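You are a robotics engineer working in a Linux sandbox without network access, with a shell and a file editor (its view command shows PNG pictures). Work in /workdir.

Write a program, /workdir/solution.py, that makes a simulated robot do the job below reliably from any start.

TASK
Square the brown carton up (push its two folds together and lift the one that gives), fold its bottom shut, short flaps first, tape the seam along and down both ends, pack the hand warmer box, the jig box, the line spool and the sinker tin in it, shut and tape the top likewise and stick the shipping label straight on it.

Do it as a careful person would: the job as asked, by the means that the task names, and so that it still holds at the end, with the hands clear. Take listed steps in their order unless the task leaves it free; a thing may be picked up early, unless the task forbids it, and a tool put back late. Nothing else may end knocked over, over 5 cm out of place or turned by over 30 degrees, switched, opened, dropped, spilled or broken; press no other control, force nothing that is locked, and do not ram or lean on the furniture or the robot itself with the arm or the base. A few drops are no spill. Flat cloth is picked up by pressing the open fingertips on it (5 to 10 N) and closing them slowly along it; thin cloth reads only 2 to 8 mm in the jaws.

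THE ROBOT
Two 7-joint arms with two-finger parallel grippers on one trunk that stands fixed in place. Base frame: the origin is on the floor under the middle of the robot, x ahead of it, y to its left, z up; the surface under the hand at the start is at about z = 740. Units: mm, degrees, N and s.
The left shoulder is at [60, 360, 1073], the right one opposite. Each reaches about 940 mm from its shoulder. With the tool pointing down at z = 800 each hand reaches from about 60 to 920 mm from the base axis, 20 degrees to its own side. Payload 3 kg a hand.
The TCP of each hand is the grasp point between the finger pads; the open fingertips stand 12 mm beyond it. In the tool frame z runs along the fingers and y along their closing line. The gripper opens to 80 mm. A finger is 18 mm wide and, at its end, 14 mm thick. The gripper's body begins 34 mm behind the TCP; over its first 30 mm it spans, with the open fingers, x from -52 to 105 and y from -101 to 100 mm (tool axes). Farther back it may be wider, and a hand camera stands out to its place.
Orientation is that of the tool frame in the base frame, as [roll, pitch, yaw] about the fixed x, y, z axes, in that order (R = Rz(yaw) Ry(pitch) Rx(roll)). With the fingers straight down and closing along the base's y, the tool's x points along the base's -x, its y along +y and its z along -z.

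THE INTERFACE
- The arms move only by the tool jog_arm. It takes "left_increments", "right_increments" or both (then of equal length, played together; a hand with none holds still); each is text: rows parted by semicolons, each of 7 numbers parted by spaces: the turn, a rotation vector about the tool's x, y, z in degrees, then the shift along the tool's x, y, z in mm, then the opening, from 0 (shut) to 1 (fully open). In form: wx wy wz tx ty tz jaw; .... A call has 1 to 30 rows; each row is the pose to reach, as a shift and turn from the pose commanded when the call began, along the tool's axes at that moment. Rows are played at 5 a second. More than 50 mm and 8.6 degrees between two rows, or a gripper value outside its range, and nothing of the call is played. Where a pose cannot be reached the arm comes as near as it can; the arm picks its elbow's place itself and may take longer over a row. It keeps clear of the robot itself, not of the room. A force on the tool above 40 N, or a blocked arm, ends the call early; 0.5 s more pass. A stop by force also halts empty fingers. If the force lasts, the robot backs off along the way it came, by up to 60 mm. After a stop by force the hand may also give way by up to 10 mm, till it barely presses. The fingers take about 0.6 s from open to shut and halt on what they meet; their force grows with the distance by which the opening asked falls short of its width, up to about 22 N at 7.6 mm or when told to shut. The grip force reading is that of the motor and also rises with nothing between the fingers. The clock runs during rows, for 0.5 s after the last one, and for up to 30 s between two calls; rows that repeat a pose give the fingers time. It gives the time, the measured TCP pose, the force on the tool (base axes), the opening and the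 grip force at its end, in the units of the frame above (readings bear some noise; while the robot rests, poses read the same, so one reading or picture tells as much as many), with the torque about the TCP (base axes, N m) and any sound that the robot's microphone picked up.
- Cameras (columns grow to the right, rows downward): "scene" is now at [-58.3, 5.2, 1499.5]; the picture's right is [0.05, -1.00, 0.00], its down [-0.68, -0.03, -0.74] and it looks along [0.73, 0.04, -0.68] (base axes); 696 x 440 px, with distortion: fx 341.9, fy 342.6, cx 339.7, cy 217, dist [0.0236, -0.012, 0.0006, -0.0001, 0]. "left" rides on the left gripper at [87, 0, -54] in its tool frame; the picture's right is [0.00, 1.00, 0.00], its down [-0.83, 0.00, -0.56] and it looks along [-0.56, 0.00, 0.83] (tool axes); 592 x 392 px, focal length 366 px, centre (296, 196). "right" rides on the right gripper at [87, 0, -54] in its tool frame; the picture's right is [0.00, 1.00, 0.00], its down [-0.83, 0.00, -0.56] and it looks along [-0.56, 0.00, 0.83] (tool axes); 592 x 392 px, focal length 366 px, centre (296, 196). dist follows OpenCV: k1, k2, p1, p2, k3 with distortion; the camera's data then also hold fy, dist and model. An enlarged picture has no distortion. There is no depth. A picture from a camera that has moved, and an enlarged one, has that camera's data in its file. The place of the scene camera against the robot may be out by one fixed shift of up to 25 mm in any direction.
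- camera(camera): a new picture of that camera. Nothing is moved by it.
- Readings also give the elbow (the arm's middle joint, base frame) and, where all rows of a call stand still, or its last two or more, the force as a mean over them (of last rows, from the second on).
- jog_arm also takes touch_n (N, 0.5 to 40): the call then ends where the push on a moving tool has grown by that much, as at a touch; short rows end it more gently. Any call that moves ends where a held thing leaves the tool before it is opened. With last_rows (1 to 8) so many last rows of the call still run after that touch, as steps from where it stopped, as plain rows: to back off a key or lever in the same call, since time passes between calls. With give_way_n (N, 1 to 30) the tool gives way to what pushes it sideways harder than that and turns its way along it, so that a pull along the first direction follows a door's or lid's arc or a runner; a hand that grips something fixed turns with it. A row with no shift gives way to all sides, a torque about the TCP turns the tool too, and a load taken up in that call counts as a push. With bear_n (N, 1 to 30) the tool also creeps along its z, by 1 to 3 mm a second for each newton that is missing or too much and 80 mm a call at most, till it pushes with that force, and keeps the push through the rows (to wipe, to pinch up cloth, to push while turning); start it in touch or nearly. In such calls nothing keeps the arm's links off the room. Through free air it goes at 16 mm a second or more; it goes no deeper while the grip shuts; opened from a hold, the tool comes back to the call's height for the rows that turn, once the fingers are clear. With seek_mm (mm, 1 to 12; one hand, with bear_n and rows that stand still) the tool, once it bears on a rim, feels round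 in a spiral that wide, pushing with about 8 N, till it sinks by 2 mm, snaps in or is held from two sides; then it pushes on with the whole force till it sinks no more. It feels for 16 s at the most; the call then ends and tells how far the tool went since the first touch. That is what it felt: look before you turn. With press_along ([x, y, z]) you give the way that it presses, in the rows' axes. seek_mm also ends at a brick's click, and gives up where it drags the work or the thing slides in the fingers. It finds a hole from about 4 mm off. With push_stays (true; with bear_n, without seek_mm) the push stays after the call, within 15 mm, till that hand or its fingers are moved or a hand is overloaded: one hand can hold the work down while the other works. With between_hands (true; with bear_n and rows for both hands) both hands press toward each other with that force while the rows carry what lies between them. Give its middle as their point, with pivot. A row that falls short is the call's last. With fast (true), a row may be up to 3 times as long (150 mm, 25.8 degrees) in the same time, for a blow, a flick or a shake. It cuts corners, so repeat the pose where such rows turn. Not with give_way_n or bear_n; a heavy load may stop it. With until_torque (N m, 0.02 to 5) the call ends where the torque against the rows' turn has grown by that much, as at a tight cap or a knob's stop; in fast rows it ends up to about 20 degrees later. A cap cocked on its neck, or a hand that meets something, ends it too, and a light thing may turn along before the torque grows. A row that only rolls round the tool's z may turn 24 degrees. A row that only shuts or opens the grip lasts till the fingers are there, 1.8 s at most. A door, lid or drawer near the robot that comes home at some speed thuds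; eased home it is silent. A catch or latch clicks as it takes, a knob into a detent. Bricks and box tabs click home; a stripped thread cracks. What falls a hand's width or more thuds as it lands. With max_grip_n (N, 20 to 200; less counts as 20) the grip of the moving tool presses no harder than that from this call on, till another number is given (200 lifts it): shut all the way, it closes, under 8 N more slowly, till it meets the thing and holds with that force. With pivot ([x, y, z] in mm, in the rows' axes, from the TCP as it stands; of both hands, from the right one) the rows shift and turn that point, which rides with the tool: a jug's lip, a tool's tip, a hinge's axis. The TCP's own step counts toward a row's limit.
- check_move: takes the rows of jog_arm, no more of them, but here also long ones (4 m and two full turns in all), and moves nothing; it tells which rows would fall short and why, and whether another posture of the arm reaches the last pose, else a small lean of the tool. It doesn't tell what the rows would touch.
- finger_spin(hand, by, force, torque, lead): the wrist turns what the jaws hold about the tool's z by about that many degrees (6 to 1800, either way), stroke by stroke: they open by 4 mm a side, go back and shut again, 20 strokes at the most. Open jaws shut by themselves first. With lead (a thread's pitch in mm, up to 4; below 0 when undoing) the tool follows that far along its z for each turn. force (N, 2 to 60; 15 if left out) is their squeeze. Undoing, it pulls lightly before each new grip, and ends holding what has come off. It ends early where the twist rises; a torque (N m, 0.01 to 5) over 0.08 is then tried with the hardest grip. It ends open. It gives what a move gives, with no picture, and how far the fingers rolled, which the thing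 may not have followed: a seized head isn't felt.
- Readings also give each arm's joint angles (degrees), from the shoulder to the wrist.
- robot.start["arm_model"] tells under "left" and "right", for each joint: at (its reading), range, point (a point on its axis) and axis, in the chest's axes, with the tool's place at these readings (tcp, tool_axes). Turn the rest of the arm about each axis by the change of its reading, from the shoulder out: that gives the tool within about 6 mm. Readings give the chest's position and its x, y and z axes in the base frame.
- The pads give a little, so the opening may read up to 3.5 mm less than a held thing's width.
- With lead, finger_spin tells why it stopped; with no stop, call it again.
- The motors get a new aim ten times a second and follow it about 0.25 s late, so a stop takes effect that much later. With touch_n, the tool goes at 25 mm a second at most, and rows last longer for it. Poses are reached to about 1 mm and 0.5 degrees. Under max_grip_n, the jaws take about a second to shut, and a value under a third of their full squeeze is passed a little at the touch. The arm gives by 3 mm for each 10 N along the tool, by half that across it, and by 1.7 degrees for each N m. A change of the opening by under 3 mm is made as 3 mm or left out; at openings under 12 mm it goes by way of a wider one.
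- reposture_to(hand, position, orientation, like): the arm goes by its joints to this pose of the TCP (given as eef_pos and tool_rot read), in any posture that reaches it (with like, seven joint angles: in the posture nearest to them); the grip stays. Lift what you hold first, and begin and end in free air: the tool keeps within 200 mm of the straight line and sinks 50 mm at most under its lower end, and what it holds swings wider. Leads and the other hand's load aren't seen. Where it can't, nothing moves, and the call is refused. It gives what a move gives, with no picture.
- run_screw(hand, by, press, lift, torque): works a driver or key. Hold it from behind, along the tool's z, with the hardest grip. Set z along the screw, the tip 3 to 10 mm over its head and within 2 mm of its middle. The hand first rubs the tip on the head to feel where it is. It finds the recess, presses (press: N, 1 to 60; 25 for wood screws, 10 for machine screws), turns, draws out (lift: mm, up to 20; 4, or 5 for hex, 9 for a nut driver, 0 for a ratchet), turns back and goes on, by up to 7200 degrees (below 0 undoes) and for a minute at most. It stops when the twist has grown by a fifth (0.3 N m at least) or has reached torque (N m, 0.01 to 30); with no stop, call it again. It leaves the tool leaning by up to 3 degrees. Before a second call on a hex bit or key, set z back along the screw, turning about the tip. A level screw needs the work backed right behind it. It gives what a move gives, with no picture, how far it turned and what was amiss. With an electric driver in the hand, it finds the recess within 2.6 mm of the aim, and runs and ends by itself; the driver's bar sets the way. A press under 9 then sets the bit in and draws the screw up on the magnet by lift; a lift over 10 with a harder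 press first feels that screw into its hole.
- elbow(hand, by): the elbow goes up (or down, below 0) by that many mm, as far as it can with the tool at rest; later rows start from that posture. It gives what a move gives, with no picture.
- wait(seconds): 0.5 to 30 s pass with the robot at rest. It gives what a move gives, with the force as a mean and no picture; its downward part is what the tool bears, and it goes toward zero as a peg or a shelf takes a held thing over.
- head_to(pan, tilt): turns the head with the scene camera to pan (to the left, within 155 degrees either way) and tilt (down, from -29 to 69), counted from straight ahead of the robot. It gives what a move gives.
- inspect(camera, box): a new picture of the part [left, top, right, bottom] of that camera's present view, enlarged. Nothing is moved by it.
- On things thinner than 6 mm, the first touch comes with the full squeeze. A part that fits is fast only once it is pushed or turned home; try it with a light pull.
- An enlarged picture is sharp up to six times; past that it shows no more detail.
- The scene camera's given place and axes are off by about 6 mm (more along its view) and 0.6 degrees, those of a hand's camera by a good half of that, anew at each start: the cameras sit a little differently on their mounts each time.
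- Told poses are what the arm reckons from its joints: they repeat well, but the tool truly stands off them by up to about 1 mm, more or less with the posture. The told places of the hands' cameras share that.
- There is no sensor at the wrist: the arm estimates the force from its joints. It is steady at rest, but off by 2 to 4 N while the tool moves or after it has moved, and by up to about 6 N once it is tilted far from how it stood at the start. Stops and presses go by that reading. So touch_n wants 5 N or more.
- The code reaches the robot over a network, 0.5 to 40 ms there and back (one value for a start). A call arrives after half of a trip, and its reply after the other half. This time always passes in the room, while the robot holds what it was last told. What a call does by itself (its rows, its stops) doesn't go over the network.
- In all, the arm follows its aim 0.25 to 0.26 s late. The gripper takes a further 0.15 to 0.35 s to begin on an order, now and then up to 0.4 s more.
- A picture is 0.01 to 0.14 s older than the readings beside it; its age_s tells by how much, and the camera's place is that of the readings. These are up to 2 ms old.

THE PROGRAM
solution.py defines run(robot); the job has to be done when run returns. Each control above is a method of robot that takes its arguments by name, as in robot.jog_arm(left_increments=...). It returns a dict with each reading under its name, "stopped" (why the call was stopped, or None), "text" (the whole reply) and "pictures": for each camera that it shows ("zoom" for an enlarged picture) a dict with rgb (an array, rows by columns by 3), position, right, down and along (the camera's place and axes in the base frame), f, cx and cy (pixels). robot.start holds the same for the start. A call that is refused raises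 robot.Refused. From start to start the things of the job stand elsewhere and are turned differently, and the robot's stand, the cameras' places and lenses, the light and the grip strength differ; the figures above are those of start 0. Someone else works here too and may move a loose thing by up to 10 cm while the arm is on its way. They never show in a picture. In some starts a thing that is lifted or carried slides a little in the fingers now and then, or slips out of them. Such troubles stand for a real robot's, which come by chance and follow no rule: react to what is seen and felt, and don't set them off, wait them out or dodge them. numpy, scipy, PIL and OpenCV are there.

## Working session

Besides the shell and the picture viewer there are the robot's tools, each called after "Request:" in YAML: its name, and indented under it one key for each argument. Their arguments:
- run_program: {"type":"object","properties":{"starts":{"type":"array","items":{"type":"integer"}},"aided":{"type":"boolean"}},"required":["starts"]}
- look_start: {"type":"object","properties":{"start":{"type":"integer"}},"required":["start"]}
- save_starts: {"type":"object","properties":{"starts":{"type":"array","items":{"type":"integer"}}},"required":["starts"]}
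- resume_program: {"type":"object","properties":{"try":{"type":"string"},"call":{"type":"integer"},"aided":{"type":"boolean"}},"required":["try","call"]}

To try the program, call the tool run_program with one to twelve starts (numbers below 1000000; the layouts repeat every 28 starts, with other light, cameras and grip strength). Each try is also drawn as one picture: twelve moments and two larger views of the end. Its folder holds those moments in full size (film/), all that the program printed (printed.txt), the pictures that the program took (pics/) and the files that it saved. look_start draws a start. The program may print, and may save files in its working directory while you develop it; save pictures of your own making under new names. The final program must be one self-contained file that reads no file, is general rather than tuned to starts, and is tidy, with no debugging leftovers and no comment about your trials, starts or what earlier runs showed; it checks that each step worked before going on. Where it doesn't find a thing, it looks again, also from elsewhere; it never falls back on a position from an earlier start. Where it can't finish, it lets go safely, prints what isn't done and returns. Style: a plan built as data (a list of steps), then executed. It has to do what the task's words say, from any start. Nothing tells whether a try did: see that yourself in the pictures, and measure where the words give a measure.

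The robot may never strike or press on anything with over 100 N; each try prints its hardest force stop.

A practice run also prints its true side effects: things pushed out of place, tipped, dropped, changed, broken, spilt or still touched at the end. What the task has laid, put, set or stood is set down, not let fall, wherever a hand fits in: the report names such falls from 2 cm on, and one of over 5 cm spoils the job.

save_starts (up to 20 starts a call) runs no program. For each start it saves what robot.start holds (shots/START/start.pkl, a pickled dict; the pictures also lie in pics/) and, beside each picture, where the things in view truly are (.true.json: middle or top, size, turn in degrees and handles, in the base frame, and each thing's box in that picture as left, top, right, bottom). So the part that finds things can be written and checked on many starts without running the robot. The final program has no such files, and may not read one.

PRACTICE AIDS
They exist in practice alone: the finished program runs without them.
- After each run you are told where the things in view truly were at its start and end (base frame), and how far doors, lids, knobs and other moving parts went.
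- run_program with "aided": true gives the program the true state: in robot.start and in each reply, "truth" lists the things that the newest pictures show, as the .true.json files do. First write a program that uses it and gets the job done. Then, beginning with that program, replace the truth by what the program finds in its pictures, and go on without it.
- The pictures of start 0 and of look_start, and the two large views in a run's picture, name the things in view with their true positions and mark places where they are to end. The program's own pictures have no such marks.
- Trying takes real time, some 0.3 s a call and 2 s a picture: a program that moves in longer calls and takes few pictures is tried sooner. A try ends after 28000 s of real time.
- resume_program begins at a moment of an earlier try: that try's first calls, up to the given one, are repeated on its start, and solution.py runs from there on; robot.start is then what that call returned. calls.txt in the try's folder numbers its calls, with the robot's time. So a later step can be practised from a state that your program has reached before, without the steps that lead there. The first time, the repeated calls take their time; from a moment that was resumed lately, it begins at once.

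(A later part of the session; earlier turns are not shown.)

View /workdir/pics/m.png

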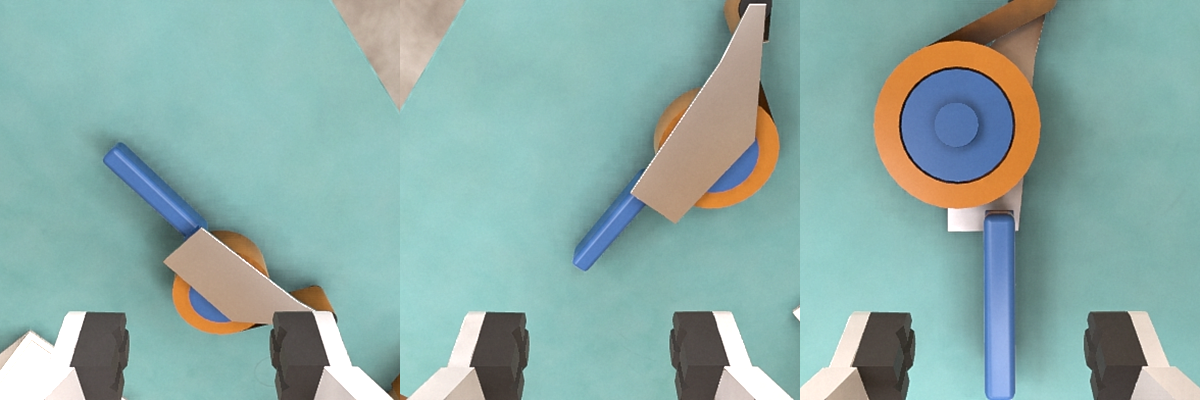

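```bash
cd /workdir && wc -l src/* && cat mk.sh fin.sh && cat src/a_core.py
```

```text
   592 src/a_core.py
   504 src/b_things.py
   360 src/c_seeing.py
   259 src/d_job.py
   774 src/e_work.py
    19 src/f_run.py
    26 src/x1.py
    33 src/x2.py
    23 src/x3.py
     8 src/x4.py
    28 src/x5.py
    13 src/x6.py
    51 src/z_aid.py
    75 src/z_run.py
  2765 total
#!/bin/bash
# mk.sh LAST TRIES [run step]
cd /workdir
R=None; [ -n "$3" ] && R="'$(ls -d /workdir/runs/$3*)/state$4.pkl'"
{ cat src/a_core.py src/b_things.py src/c_seeing.py src/d_job.py src/e_work.py src/z_aid.py src/z_run.py; echo "LAST=$1; TRIES=$2; RESUME=$R"; } > solution.py
python -c "import ast;ast.parse(open('solution.py').read())"
#!/bin/bash
cd /workdir
cat src/a_core.py src/b_things.py src/c_seeing.py src/d_job.py src/e_work.py src/f_run.py | grep -v "^ *if DEV:" > solution.py
python -c "import ast;ast.parse(open('solution.py').read())"
"""Square up, tape, pack, shut and label a carton with a two-armed robot.

Units are mm, degrees and N, in the robot's base frame. The job is the list PLAN at the end.
"""
import contextlib
import copy
import itertools
import math
from typing import NamedTuple

import cv2
import numpy as np
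from scipy.optimize import least_squares, minimize
from scipy.spatial.transform import Rotation

# ---------------------------------------------------------------- geometry

X, Y, Z = np.eye(3)
HANDS = ("left", "right")
TABLE = 740.0


class Trouble(Exception):
    """A step did not go as it should."""


def vec(*values):
    return np.array(values, float)


def unit(v):
    return np.asarray(v, float) / np.linalg.norm(v)


def sind(angle):
    return math.sin(math.radians(angle))


def cosd(angle):
    return math.cos(math.radians(angle))


def wrap(angle, period=360.0):
    return (angle + period / 2) % period - period / 2


def heading(angle):
    return vec(cosd(angle), sind(angle), 0)


def bearing(v):
    return math.degrees(math.atan2(v[1], v[0]))


def rot(axis, angle):
    return Rotation.from_rotvec(unit(axis) * math.radians(angle)).as_matrix()


def rots(axis, radians):
    return Rotation.from_rotvec(np.outer(radians, axis)).as_matrix()


def angle_between(first, second):
    return math.degrees(Rotation.from_matrix(first.T @ second).magnitude())


def frame(z, x=None, y=None):
    """Axes with the given z and with x (or y) as near as can be to the given one."""
    z = unit(z)
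    x = unit(np.cross(y, z) if x is None else x - z * (x @ z))
    return np.column_stack([x, np.cross(z, x), z])


DOWN = frame(-Z, y=Y)


class Pose(NamedTuple):
    """A tool pose; a jaw of None keeps the opening."""
    p: np.ndarray
    R: np.ndarray
    jaw: float = None

    def moved(self, shift):
        return self._replace(p=self.p + shift)

    def raised(self, height):
        return self.moved(Z * height)

    def backed(self, distance):
        return self.moved(-self.R[:, 2] * distance)

    def opened(self, jaw):
        return self._replace(jaw=jaw)


class Box(NamedTuple):
    centre: np.ndarray
    R: np.ndarray
    half: np.ndarray

    def distance(self, points):
        beyond = np.abs((points - self.centre) @ self.R) - self.half
        return np.linalg.norm(np.maximum(beyond, 0), axis=-1)

    def corners(self):
        signs = np.array(list(itertools.product((-1, 1), repeat=3)))
        return self.centre + (signs * self.half) @ self.R.T


def box_round(points, R):
    low, high = (points @ R).min(0), (points @ R).max(0)
    return Box(R @ (low + high) / 2, R, (high - low) / 2)


def standing_box(xy, yaw, length, width, height):
    return Box(vec(xy[0], xy[1], TABLE + height / 2), rot(Z, yaw), vec(length, width, height) / 2)


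CAMERA = Pose(vec(87, 0, -54), frame(vec(-0.562, 0, 0.827), x=Y))


def look_pose(target, yaw, distance=400.0, slant=15.0):
    """The hand's pose from which its camera looks at a point."""
    axes = frame(heading(yaw) * sind(slant) - Z * cosd(slant), x=heading(yaw + 90))
    R = axes @ CAMERA.R.T
    return Pose(target - axes[:, 2] * distance - R @ CAMERA.p, R)


def between(start, end, step, turn):
    """Poses from start (left out) to end, at most step and turn apart."""
    spin = Rotation.from_matrix(start.R.T @ end.R).as_rotvec()
    count = max(1, math.ceil(np.linalg.norm(end.p - start.p) / step),
                math.ceil(math.degrees(np.linalg.norm(spin)) / turn))
    jaw = start.jaw if end.jaw is None else end.jaw
    return [Pose(start.p + (end.p - start.p) * k,
                 start.R @ Rotation.from_rotvec(spin * k).as_matrix(), jaw)
            for k in np.arange(1, count + 1) / count]


# ---------------------------------------------------------------- the arms as a model

LIMITS = np.array([[-164, 164], [-99, 99], [-164, 164], [6, 174],
                   [-164, 164], [-33, 179], [-209, 119]], float)


def rod(start, end, radius):
    """A row of balls (x, y, z, radius)."""
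    count = int(math.dist(start, end) / radius) + 2
    return np.column_stack([np.linspace(start, end, count), np.full(count, radius)])


LINK_BALLS = [
    rod((0, 0, 120), (0, 0, 316), 65),
    np.vstack([rod((0, -50, 0), (0, 50, 0), 62), rod((-82.5, 0, 60), (-82.5, 0, 270), 56)]),
    np.vstack([rod((0, 0, -110), (0, 0, 0), 62), rod((0, -40, 0), (0, 40, 0), 52)]),
    np.vstack([rod((0, 0, 0), (-88, 0, 0), 52), rod((-88, 0, -35), (-88, 0, 55), 48)])]
LINK_COUNT = sum(map(len, LINK_BALLS))


def hand_balls(jaw):
    side = 40 * jaw + 7
    return np.vstack([
        rod((0, -80, -55), (0, 80, -55), 23), rod((0, -75, -85), (0, 75, -85), 26),
        rod((30, 0, -70), (88, 0, -64), 19), rod((-36, 0, -58), (-36, 0, -70), 18),
        rod((0, side, -30), (0, side, 3), 10), rod((0, -side, -30), (0, -side, 3), 10)])


def placed(balls, p, R):
    return np.column_stack([p + balls[:, :3] @ R.T, balls[:, 3]])


class Arm:
    """Kinematics of one arm; joint angles come in rows of seven."""

    def __init__(self, hand):
        self.side = 1 if hand == "right" else -1
        self.signs = vec(self.side, 1, self.side, 1, self.side, 1, self.side)
        self.shoulder = vec(60, -360 * self.side, 1073)

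    def chain(self, joints):
        """Frames of the upper arm, the forearm, the two wrist links and the tool."""
        q = np.radians(np.atleast_2d(joints)) * self.signs
        shoulder = np.tile(self.shoulder, (len(q), 1))
        upper = rots(Z, q[:, 0]) @ rots(Y, q[:, 1]) @ rots(Z, q[:, 2])
        elbow = shoulder + upper @ vec(82.5, 0, 316)
        fore = upper @ rots(Y, q[:, 3])
        wrist = elbow + fore @ vec(-82.5, 0, 384)
        rolled = fore @ rots(Z, q[:, 4])
        bent = rolled @ rots(Y, q[:, 5])
        return [(shoulder, upper), (elbow, fore), (wrist, rolled), (wrist, bent),
                (wrist + bent @ vec(-88, 0, 207), bent @ rots(Z, q[:, 6]))]

    def tool(self, joints):
        p, R = self.chain(joints)[-1]
        return Pose(p[0], R[0])

    def balls(self, joints, tool_balls):
        """Centres (postures x balls x 3) and radii of balls that cover the arm."""
        parts = LINK_BALLS + [tool_balls]
        centres = [p[:, None] + part[:, :3] @ R.transpose(0, 2, 1)
                   for (p, R), part in zip(self.chain(joints), parts)]
        return np.concatenate(centres, 1), np.concatenate([part[:, 3] for part in parts])

    def ease(self, joints):
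        """Degrees left to a joint limit, a stretched arm, a straight wrist or a low elbow."""
        q = np.atleast_2d(joints)
        (shoulder, _), (elbow, _), (wrist, _) = self.chain(q)[:3]
        reach = np.linalg.norm(wrist - shoulder, axis=1)
        along = (wrist - shoulder) / reach[:, None]
        out, up = elbow - shoulder, Z - along * along[:, 2:]
        swivel = np.degrees(np.arctan2((np.cross(up, out) * along).sum(1), (up * out).sum(1)))
        swivel *= self.side
        return np.min([np.minimum(q - LIMITS[:, 0], LIMITS[:, 1] - q).min(1), q[:, 3] - 30,
                       (718 - reach) * 0.5, q[:, 5] * 1.3 + 2, (95 - swivel) * 0.6, (swivel + 65) * 0.6], axis=0)

    def postures(self, pose, step=3):
        """All the joint angles that reach a pose, in steps of the last joint."""
        q7 = np.radians(np.arange(*LIMITS[6], step)) * self.side
        bent = pose.R @ rots(Z, -q7)
        reach = pose.p - bent @ vec(-88, 0, 207) - self.shoulder
        a, b = math.hypot(82.5, 316), math.hypot(82.5, 384)
        with np.errstate(invalid="ignore"):
            q4 = np.arccos(((reach ** 2).sum(1) - a * a - b * b) / (2 * a * b))
            q4 += math.atan2(82.5, 316) + math.atan2(82.5, 384)
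            across = 82.5 * np.cos(q4) - 316 * np.sin(q4) - 82.5
            ahead = 82.5 * np.sin(q4) + 316 * np.cos(q4) + 384
            seen = np.einsum("nji,nj->ni", bent, reach)
            q5 = np.arcsin(-seen[:, 1] / across)
        keep = np.tile(np.flatnonzero(np.isfinite(q5)), 2)
        if not len(keep):
            return np.zeros((0, 7))
        q5 = np.where(np.arange(len(keep)) < len(keep) / 2, q5[keep], np.pi - q5[keep])
        q4, q7, seen = q4[keep], q7[keep], seen[keep]
        q6 = np.arctan2(across[keep] * np.cos(q5), ahead[keep]) - np.arctan2(seen[:, 0], seen[:, 2])
        upper = bent[keep] @ rots(Y, -q6) @ rots(Z, -q5) @ rots(Y, -q4)
        q1 = np.arctan2(upper[:, 1, 2], upper[:, 0, 2])
        q2 = np.arccos(np.clip(upper[:, 2, 2], -1, 1))
        q3 = np.arctan2(upper[:, 2, 1], -upper[:, 2, 0])
        back = np.abs(q1) > np.pi / 2
        q = np.degrees([q1 + np.pi * back, np.where(back, -q2, q2), q3 + np.pi * back, q4, q5, q6])
        q = np.column_stack([wrap(q.T), np.degrees(q7)]) * self.signs
        return q[self.ease(q) > 0]

    def follow(self, joints, poses):
        """Tracks (postures x poses x 7) of least joint motion through poses, and their misses."""
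        q = np.array(np.atleast_2d(joints), float)
        tracks, miss = [q], np.zeros(len(q))
        for start, end in zip(poses, poses[1:]):
            for pose in between(start, end, 20, 5) + [end]:
                (shoulder, upper), (elbow, fore), (wrist, rolled), (_, bent), (p, R) = self.chain(q)
                turn = np.radians(q[:, 0]) * self.side
                axes = np.stack([np.tile(Z, (len(q), 1)),
                                 np.column_stack([-np.sin(turn), np.cos(turn), 0 * turn]),
                                 upper[:, :, 2], fore[:, :, 1], fore[:, :, 2], rolled[:, :, 1],
                                 bent[:, :, 2]], 1) * self.signs[:, None]
                levers = p[:, None] - np.stack([shoulder] * 3 + [elbow, wrist, wrist, p], 1)
                jac = np.concatenate([np.cross(axes, levers) / 300, axes], 2)
                spin = Rotation.from_matrix(pose.R @ R.transpose(0, 2, 1)).as_rotvec()
                error = np.concatenate([(pose.p - p) / 300, spin], 1)
                normal = jac.transpose(0, 2, 1) @ jac + 1e-3 * np.eye(6)
                q = q + np.degrees(jac @ np.linalg.solve(normal, error[..., None]))[..., 0]
            miss = np.maximum(miss, np.abs(error).max(1) * 300)
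            tracks.append(q)
        return np.stack(tracks, 1), miss


ARMS = {hand: Arm(hand) for hand in HANDS}
ROOM = [Box(vec(-90, 0, 1000), np.eye(3), vec(130, 150, 620)),
        Box(vec(1400, 0, 1200), np.eye(3), vec(270, 2000, 800)),
        Box(vec(900, 1030, 500), np.eye(3), vec(500, 500, 450)),
        Box(vec(900, -1500, 500), np.eye(3), vec(500, 500, 450))]

# The carton's flaps are folded out of the way as the hands go, so the links may come nearer to it.
CARTON, FOLDED_AWAY = "carton", 25.0


def other(hand):
    return HANDS[hand == "left"]


def clearances(centres, radii, boxes):
    """Gaps (... x obstacles) from sets of balls to the table and to each box."""
    gaps = [centres[..., 2] - TABLE] + [box.distance(centres) for box in boxes]
    return np.stack([(gap - radii).min(-1) for gap in gaps], -1)


def gap_to(balls, boxes):
    return min(((box.distance(balls[:, :3]) - balls[:, 3]).min() for box in boxes), default=math.inf)


def ball_gap(first, first_radii, second, second_radii):
    squares = ((first ** 2).sum(-1)[..., None] + (second ** 2).sum(-1)[..., None, :]
               - 2 * first @ np.swapaxes(second, -1, -2))
    return (np.sqrt(np.maximum(squares, 0)) - first_radii[:, None] - second_radii).min((-1, -2))


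def joint_line(start, end, step=3.0):
    return np.linspace(start, end, int(np.abs(end - start).max() / step) + 2)


def search_path(start, goal, free, rng):
    """A list of postures joined by free lines in joint space, or None."""
    trees = [([start], [None]), ([goal], [None])]

    def grow(tree, target, reach):
        nodes, parents = tree
        near = int(np.linalg.norm(np.array(nodes) - target, axis=1).argmin())
        way = target - nodes[near]
        node = nodes[near] + way * min(1, reach / max(np.abs(way).max(), 1e-9))
        if not free(nodes[near], node):
            return False
        nodes.append(node)
        parents.append(near)
        return True

    def branch(tree):
        index, way = len(tree[0]) - 1, []
        while index is not None:
            way.append(tree[0][index])
            index = tree[1][index]
        return way

    for attempt in range(1500):
        grown, joined = trees[attempt % 2], trees[1 - attempt % 2]
        target = start + (goal - start) * rng.random() + rng.normal(0, 15 + attempt / 25, 7)
        target = np.clip(target, LIMITS[:, 0] + 8, LIMITS[:, 1] - 8)
        if grow(grown, target, 40) and grow(joined, grown[0][-1], 400):
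            way = branch(trees[0])[::-1] + branch(trees[1])[1:]
            break
    else:
        return None
    short = [start]
    while len(way) > 1:
        way = way[next(k for k in range(len(way) - 1, 0, -1) if k == 1 or free(way[0], way[k])):]
        short.append(way[0])
    return short


# ---------------------------------------------------------------- moving the robot

class Mover:
    """Plays poses on the robot, and plans postures and free paths among known obstacles."""

    def __init__(self, robot):
        self.robot = robot
        self.last = robot.start
        self.heard = []
        self.obstacles = {}
        self.load = dict.fromkeys(HANDS)
        self.aim = {hand: self.measured(hand).opened(min(1.0, self.gap(hand) / 80)) for hand in HANDS}
        self.rng = np.random.default_rng(0)

    def measured(self, hand):
        R = Rotation.from_euler("xyz", self.last[hand + "_tool_rot"], degrees=True).as_matrix()
        return Pose(vec(*self.last[hand + "_eef_pos"]), R)

    def joints(self, hand):
        return vec(*self.last[hand + "_joint angles"])

    def force(self, hand):
        return vec(*self.last[hand + "_contact_force"])

    def gap(self, hand):
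        return self.last[hand + "_finger_gap"]

    def note(self, reply):
        self.last = reply
        self.heard += [line for line in reply["text"].split("\n") if line.startswith("heard")]

    def settle(self, hands):
        for hand in hands:
            self.aim[hand] = self.measured(hand).opened(self.aim[hand].jaw)

    def wait(self, seconds):
        self.note(self.robot.wait(seconds=seconds))

    def move(self, step=45, turn=8, touch=None, **ways):
        """Moves hands through their poses, in step with each other; True if a touch ended it."""
        rows = {hand: [] for hand in ways}
        reached = {hand: self.aim[hand] for hand in ways}
        for poses in zip(*ways.values()):
            legs = {hand: between(reached[hand], pose, step, turn) for hand, pose in zip(ways, poses)}
            count = max(map(len, legs.values()))
            for hand, leg in legs.items():
                rows[hand] += leg + leg[-1:] * (count - len(leg))
                reached[hand] = leg[-1]
        for first in range(0, len(rows[next(iter(ways))]), 30):
            if self.play({hand: way[first:first + 30] for hand, way in rows.items()}, touch):
                return True
        return False

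    def play(self, rows, touch):
        request = {} if touch is None else {"touch_n": touch}
        for hand, way in rows.items():
            p, R, _ = self.aim[hand]
            numbers = [[*Rotation.from_matrix(R.T @ row.R).as_rotvec(degrees=True),
                        *R.T @ (row.p - p), row.jaw] for row in way]
            request[hand + "_increments"] = "; ".join(
                " ".join("%.3f" % number for number in row) for row in numbers)
        self.note(self.robot.jog_arm(**request))
        for hand, way in rows.items():
            self.aim[hand] = way[-1]
        stopped = self.last["stopped"]
        if stopped and "as much as was asked" in stopped:
            self.settle(rows)
            return True
        if stopped:
            self.settle(HANDS if "limit" in stopped else rows)
            raise Trouble(stopped.split("(the")[0])
        for hand in rows:
            slack = 8 + 0.6 * np.linalg.norm(self.force(hand))
            measured = self.measured(hand)
            if (np.linalg.norm(measured.p - self.aim[hand].p) > slack
                    or angle_between(measured.R, self.aim[hand].R) > 6):
                self.settle([hand])
                raise Trouble("the %s hand fell short of its pose" % hand)
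        return False

    def shift(self, hand, by, **options):
        return self.move(**{hand: [self.aim[hand].moved(by)]}, **options)

    def grip(self, **jaws):
        """Sets openings and gives the fingers their time."""
        if any(self.aim[hand].jaw != jaw for hand, jaw in jaws.items()):
            self.move(**{hand: [self.aim[hand].opened(jaw)] * 4 for hand, jaw in jaws.items()})

    def boxes(self, ignore=()):
        return ROOM + [box for name, boxes in self.obstacles.items() if name not in ignore
                       for box in boxes]

    def tool_balls(self, hand, jaw=None):
        balls = hand_balls(self.aim[hand].jaw if jaw is None else jaw)
        return balls if self.load[hand] is None else np.vstack([balls, self.load[hand]])

    def body(self, hand, joints=None):
        joints = self.joints(hand) if joints is None else joints
        return ARMS[hand].balls(joints, self.tool_balls(hand))

    def tracks(self, hand, poses, keep=8):
        """The best few joint tracks through poses, as (worth, margin, track)."""
        arm = ARMS[hand]
        starts = arm.postures(poses[0])
        if not len(starts):
            return []
        tracks, miss = arm.follow(starts, poses)
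        flat = tracks.reshape(-1, 7)
        centres, radii = arm.balls(flat, hand_balls(0))
        links = centres[:, :LINK_COUNT], radii[:LINK_COUNT]
        room = np.minimum(clearances(*links, self.boxes(ignore=(CARTON,))).min(-1),
                          clearances(*links, self.boxes()).min(-1) + FOLDED_AWAY)
        margin = np.minimum(arm.ease(flat), room - 5).reshape(len(starts), -1).min(1)
        margin -= np.maximum(miss - 3, 0) * 5
        worth = (np.minimum(margin, 22) + 0.15 * margin
                 - 0.025 * np.abs(starts - self.joints(hand)).max(1))
        return [(worth[k], margin[k], tracks[k]) for k in np.argsort(-worth)[:keep]]

    def choose(self, **ways):
        """Margin and first postures for hands that are to pass through their poses together."""
        options = {hand: self.tracks(hand, poses, 14) for hand, poses in ways.items()}
        bodies = {hand: [self.body(hand, track) for _, _, track in found]
                  for hand, found in options.items()}
        best = (-math.inf, -math.inf, None)
        for picks in itertools.product(*(range(len(found)) for found in options.values())):
            chosen = {hand: options[hand][k] for hand, k in zip(ways, picks)}
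            worth = sum(option[0] for option in chosen.values())
            margin = min(option[1] for option in chosen.values())
            if len(ways) == 2:
                (first, first_radii), (second, second_radii) = (
                    bodies[hand][k] for hand, k in zip(ways, picks))
                links = slice(LINK_COUNT)
                apart = min(ball_gap(first[:, links], first_radii[links], second, second_radii).min(),
                            ball_gap(first, first_radii, second[:, links], second_radii[links]).min())
                apart -= 35
                worth, margin = worth + min(apart, 25), min(margin, apart)
            if worth > best[0]:
                best = (worth, margin, {hand: option[2][0] for hand, option in chosen.items()})
        return best[1:]

    def path(self, hand, goal):
        """A short free path to a posture, or None."""
        start, boxes = self.joints(hand), self.boxes()
        others, other_radii = self.body(other(hand))

        def gaps(joints):
            centres, radii = self.body(hand, joints)
            apart = ball_gap(centres, radii, others[0], other_radii) - 30
            ahead = centres[:, LINK_COUNT:, 0].min(1) - 150
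            return np.column_stack([clearances(centres, radii, boxes), apart, ahead])

        ends = gaps([start, goal])
        need = np.minimum(ends, 45) - 3

        def free(first, second):
            line = joint_line(first, second)
            away = np.stack([np.abs(line - end).max(1) for end in (start, goal)])
            allowed = np.minimum(need[:, None] + 0.7 * np.maximum(away - 6, 0)[..., None], 42)
            return bool((gaps(line) >= allowed.min(0)).all())

        def length(way):
            joints = np.vstack([joint_line(a, b) for a, b in zip(way, way[1:])])
            tool = ARMS[hand].chain(joints)[-1][0]
            return 10 * len(joints) + np.linalg.norm(np.diff(tool, axis=0), axis=1).sum()

        if ends[1, -2] < -12:
            return None
        if free(start, goal):
            return [start, goal]
        ways = [search_path(start, goal, free, self.rng) for _ in range(4)]
        return min((way for way in ways if way), key=length, default=None)

    def travel(self, hand, goal):
        """Takes an arm to a posture through free air; False if there is no way."""
        for _ in range(3):
            way = self.path(hand, goal)
            if way is None:
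                return False
            try:
                for first, second in zip(way, way[1:]):
                    for joints in joint_line(first, second, 50)[1:]:
                        self.reposture(hand, joints)
                return True
            except self.robot.Refused:
                continue
        return False

    def reposture(self, hand, joints):
        pose = ARMS[hand].tool(joints)
        self.note(self.robot.reposture_to(
            hand=hand, position=pose.p.tolist(), like=joints.tolist(),
            orientation=Rotation.from_matrix(pose.R).as_euler("xyz", degrees=True).tolist()))
        self.aim[hand] = pose.opened(self.aim[hand].jaw)
        if self.last["stopped"]:
            self.settle([hand])
            raise Trouble(self.last["stopped"].split("(the")[0])

    def park(self, *hands):
        """Takes arms out to their own sides, clear of the head's view, their cameras on the work."""
        for hand in hands + hands[:-1]:
            pose = look_pose(vec(620, -40, 820), 70 * ARMS[hand].side, 680, 54)
            if np.linalg.norm(self.aim[hand].p - pose.p) > 5:
                self.travel(hand, self.choose(**{hand: [pose]})[1][hand])

    def begin(self, **ways):
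        """Brings hands to their first poses, in postures from which the others can be reached."""
        margin, postures = self.choose(**ways)
        if margin < -8:
            raise Trouble("the poses are out of reach")
        self.grip(**{hand: poses[0].jaw for hand, poses in ways.items() if poses[0].jaw is not None})
        for hand, goal in postures.items():
            if not self.travel(hand, goal):
                self.park(other(hand))
                if not self.travel(hand, goal):
                    raise Trouble("there is no free way for the %s hand" % hand)
        for hand, poses in ways.items():
            if np.linalg.norm(self.aim[hand].p - poses[0].p) > 1:
                if not self.travel(hand, postures[hand]):
                    raise Trouble("there is no free way for the %s hand" % hand)

    def perform(self, script, ready=False):
        """Plays a script: a list of dicts, each the arguments of a move, or a wait."""
        if not ready:
            self.begin(**outline(script))
            script = script[1:]
        for line in script:
            if "wait" in line:
                self.wait(line["wait"])
            elif self.move(**line):
                raise Trouble("a hand ran into something")


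def outline(script):
    """A few poses of each hand that stand for a script; its first line holds the first poses."""
    ways = {hand: list(poses) for hand, poses in script[0].items()}
    for line in script[1:]:
        count = max(len(line.get(hand, ())) for hand in HANDS)
        for k in sorted({round(k) for k in np.linspace(0, count - 1, 2 + count // 4)} if count else ()):
            for hand, way in ways.items():
                way.append(line[hand][k] if hand in line else way[-1])
    return ways


def sweep(script):
    """The balls that the hands pass through in a script."""
    return np.vstack([placed(hand_balls(pose.jaw), pose.p, pose.R)
                      for line in script for hand in HANDS for pose in line.get(hand, ())])


def footprint(box):
    """Low balls that cover the ground under a box."""
    spans = [np.linspace(-half, half, int(half / 12) + 2) for half in box.half[:2] - 10]
    points = box.centre + np.array(list(itertools.product(*spans, [0]))) @ box.R.T
    return np.column_stack([points[:, :2], np.tile((TABLE + 15, 14), (len(points), 1))])
```

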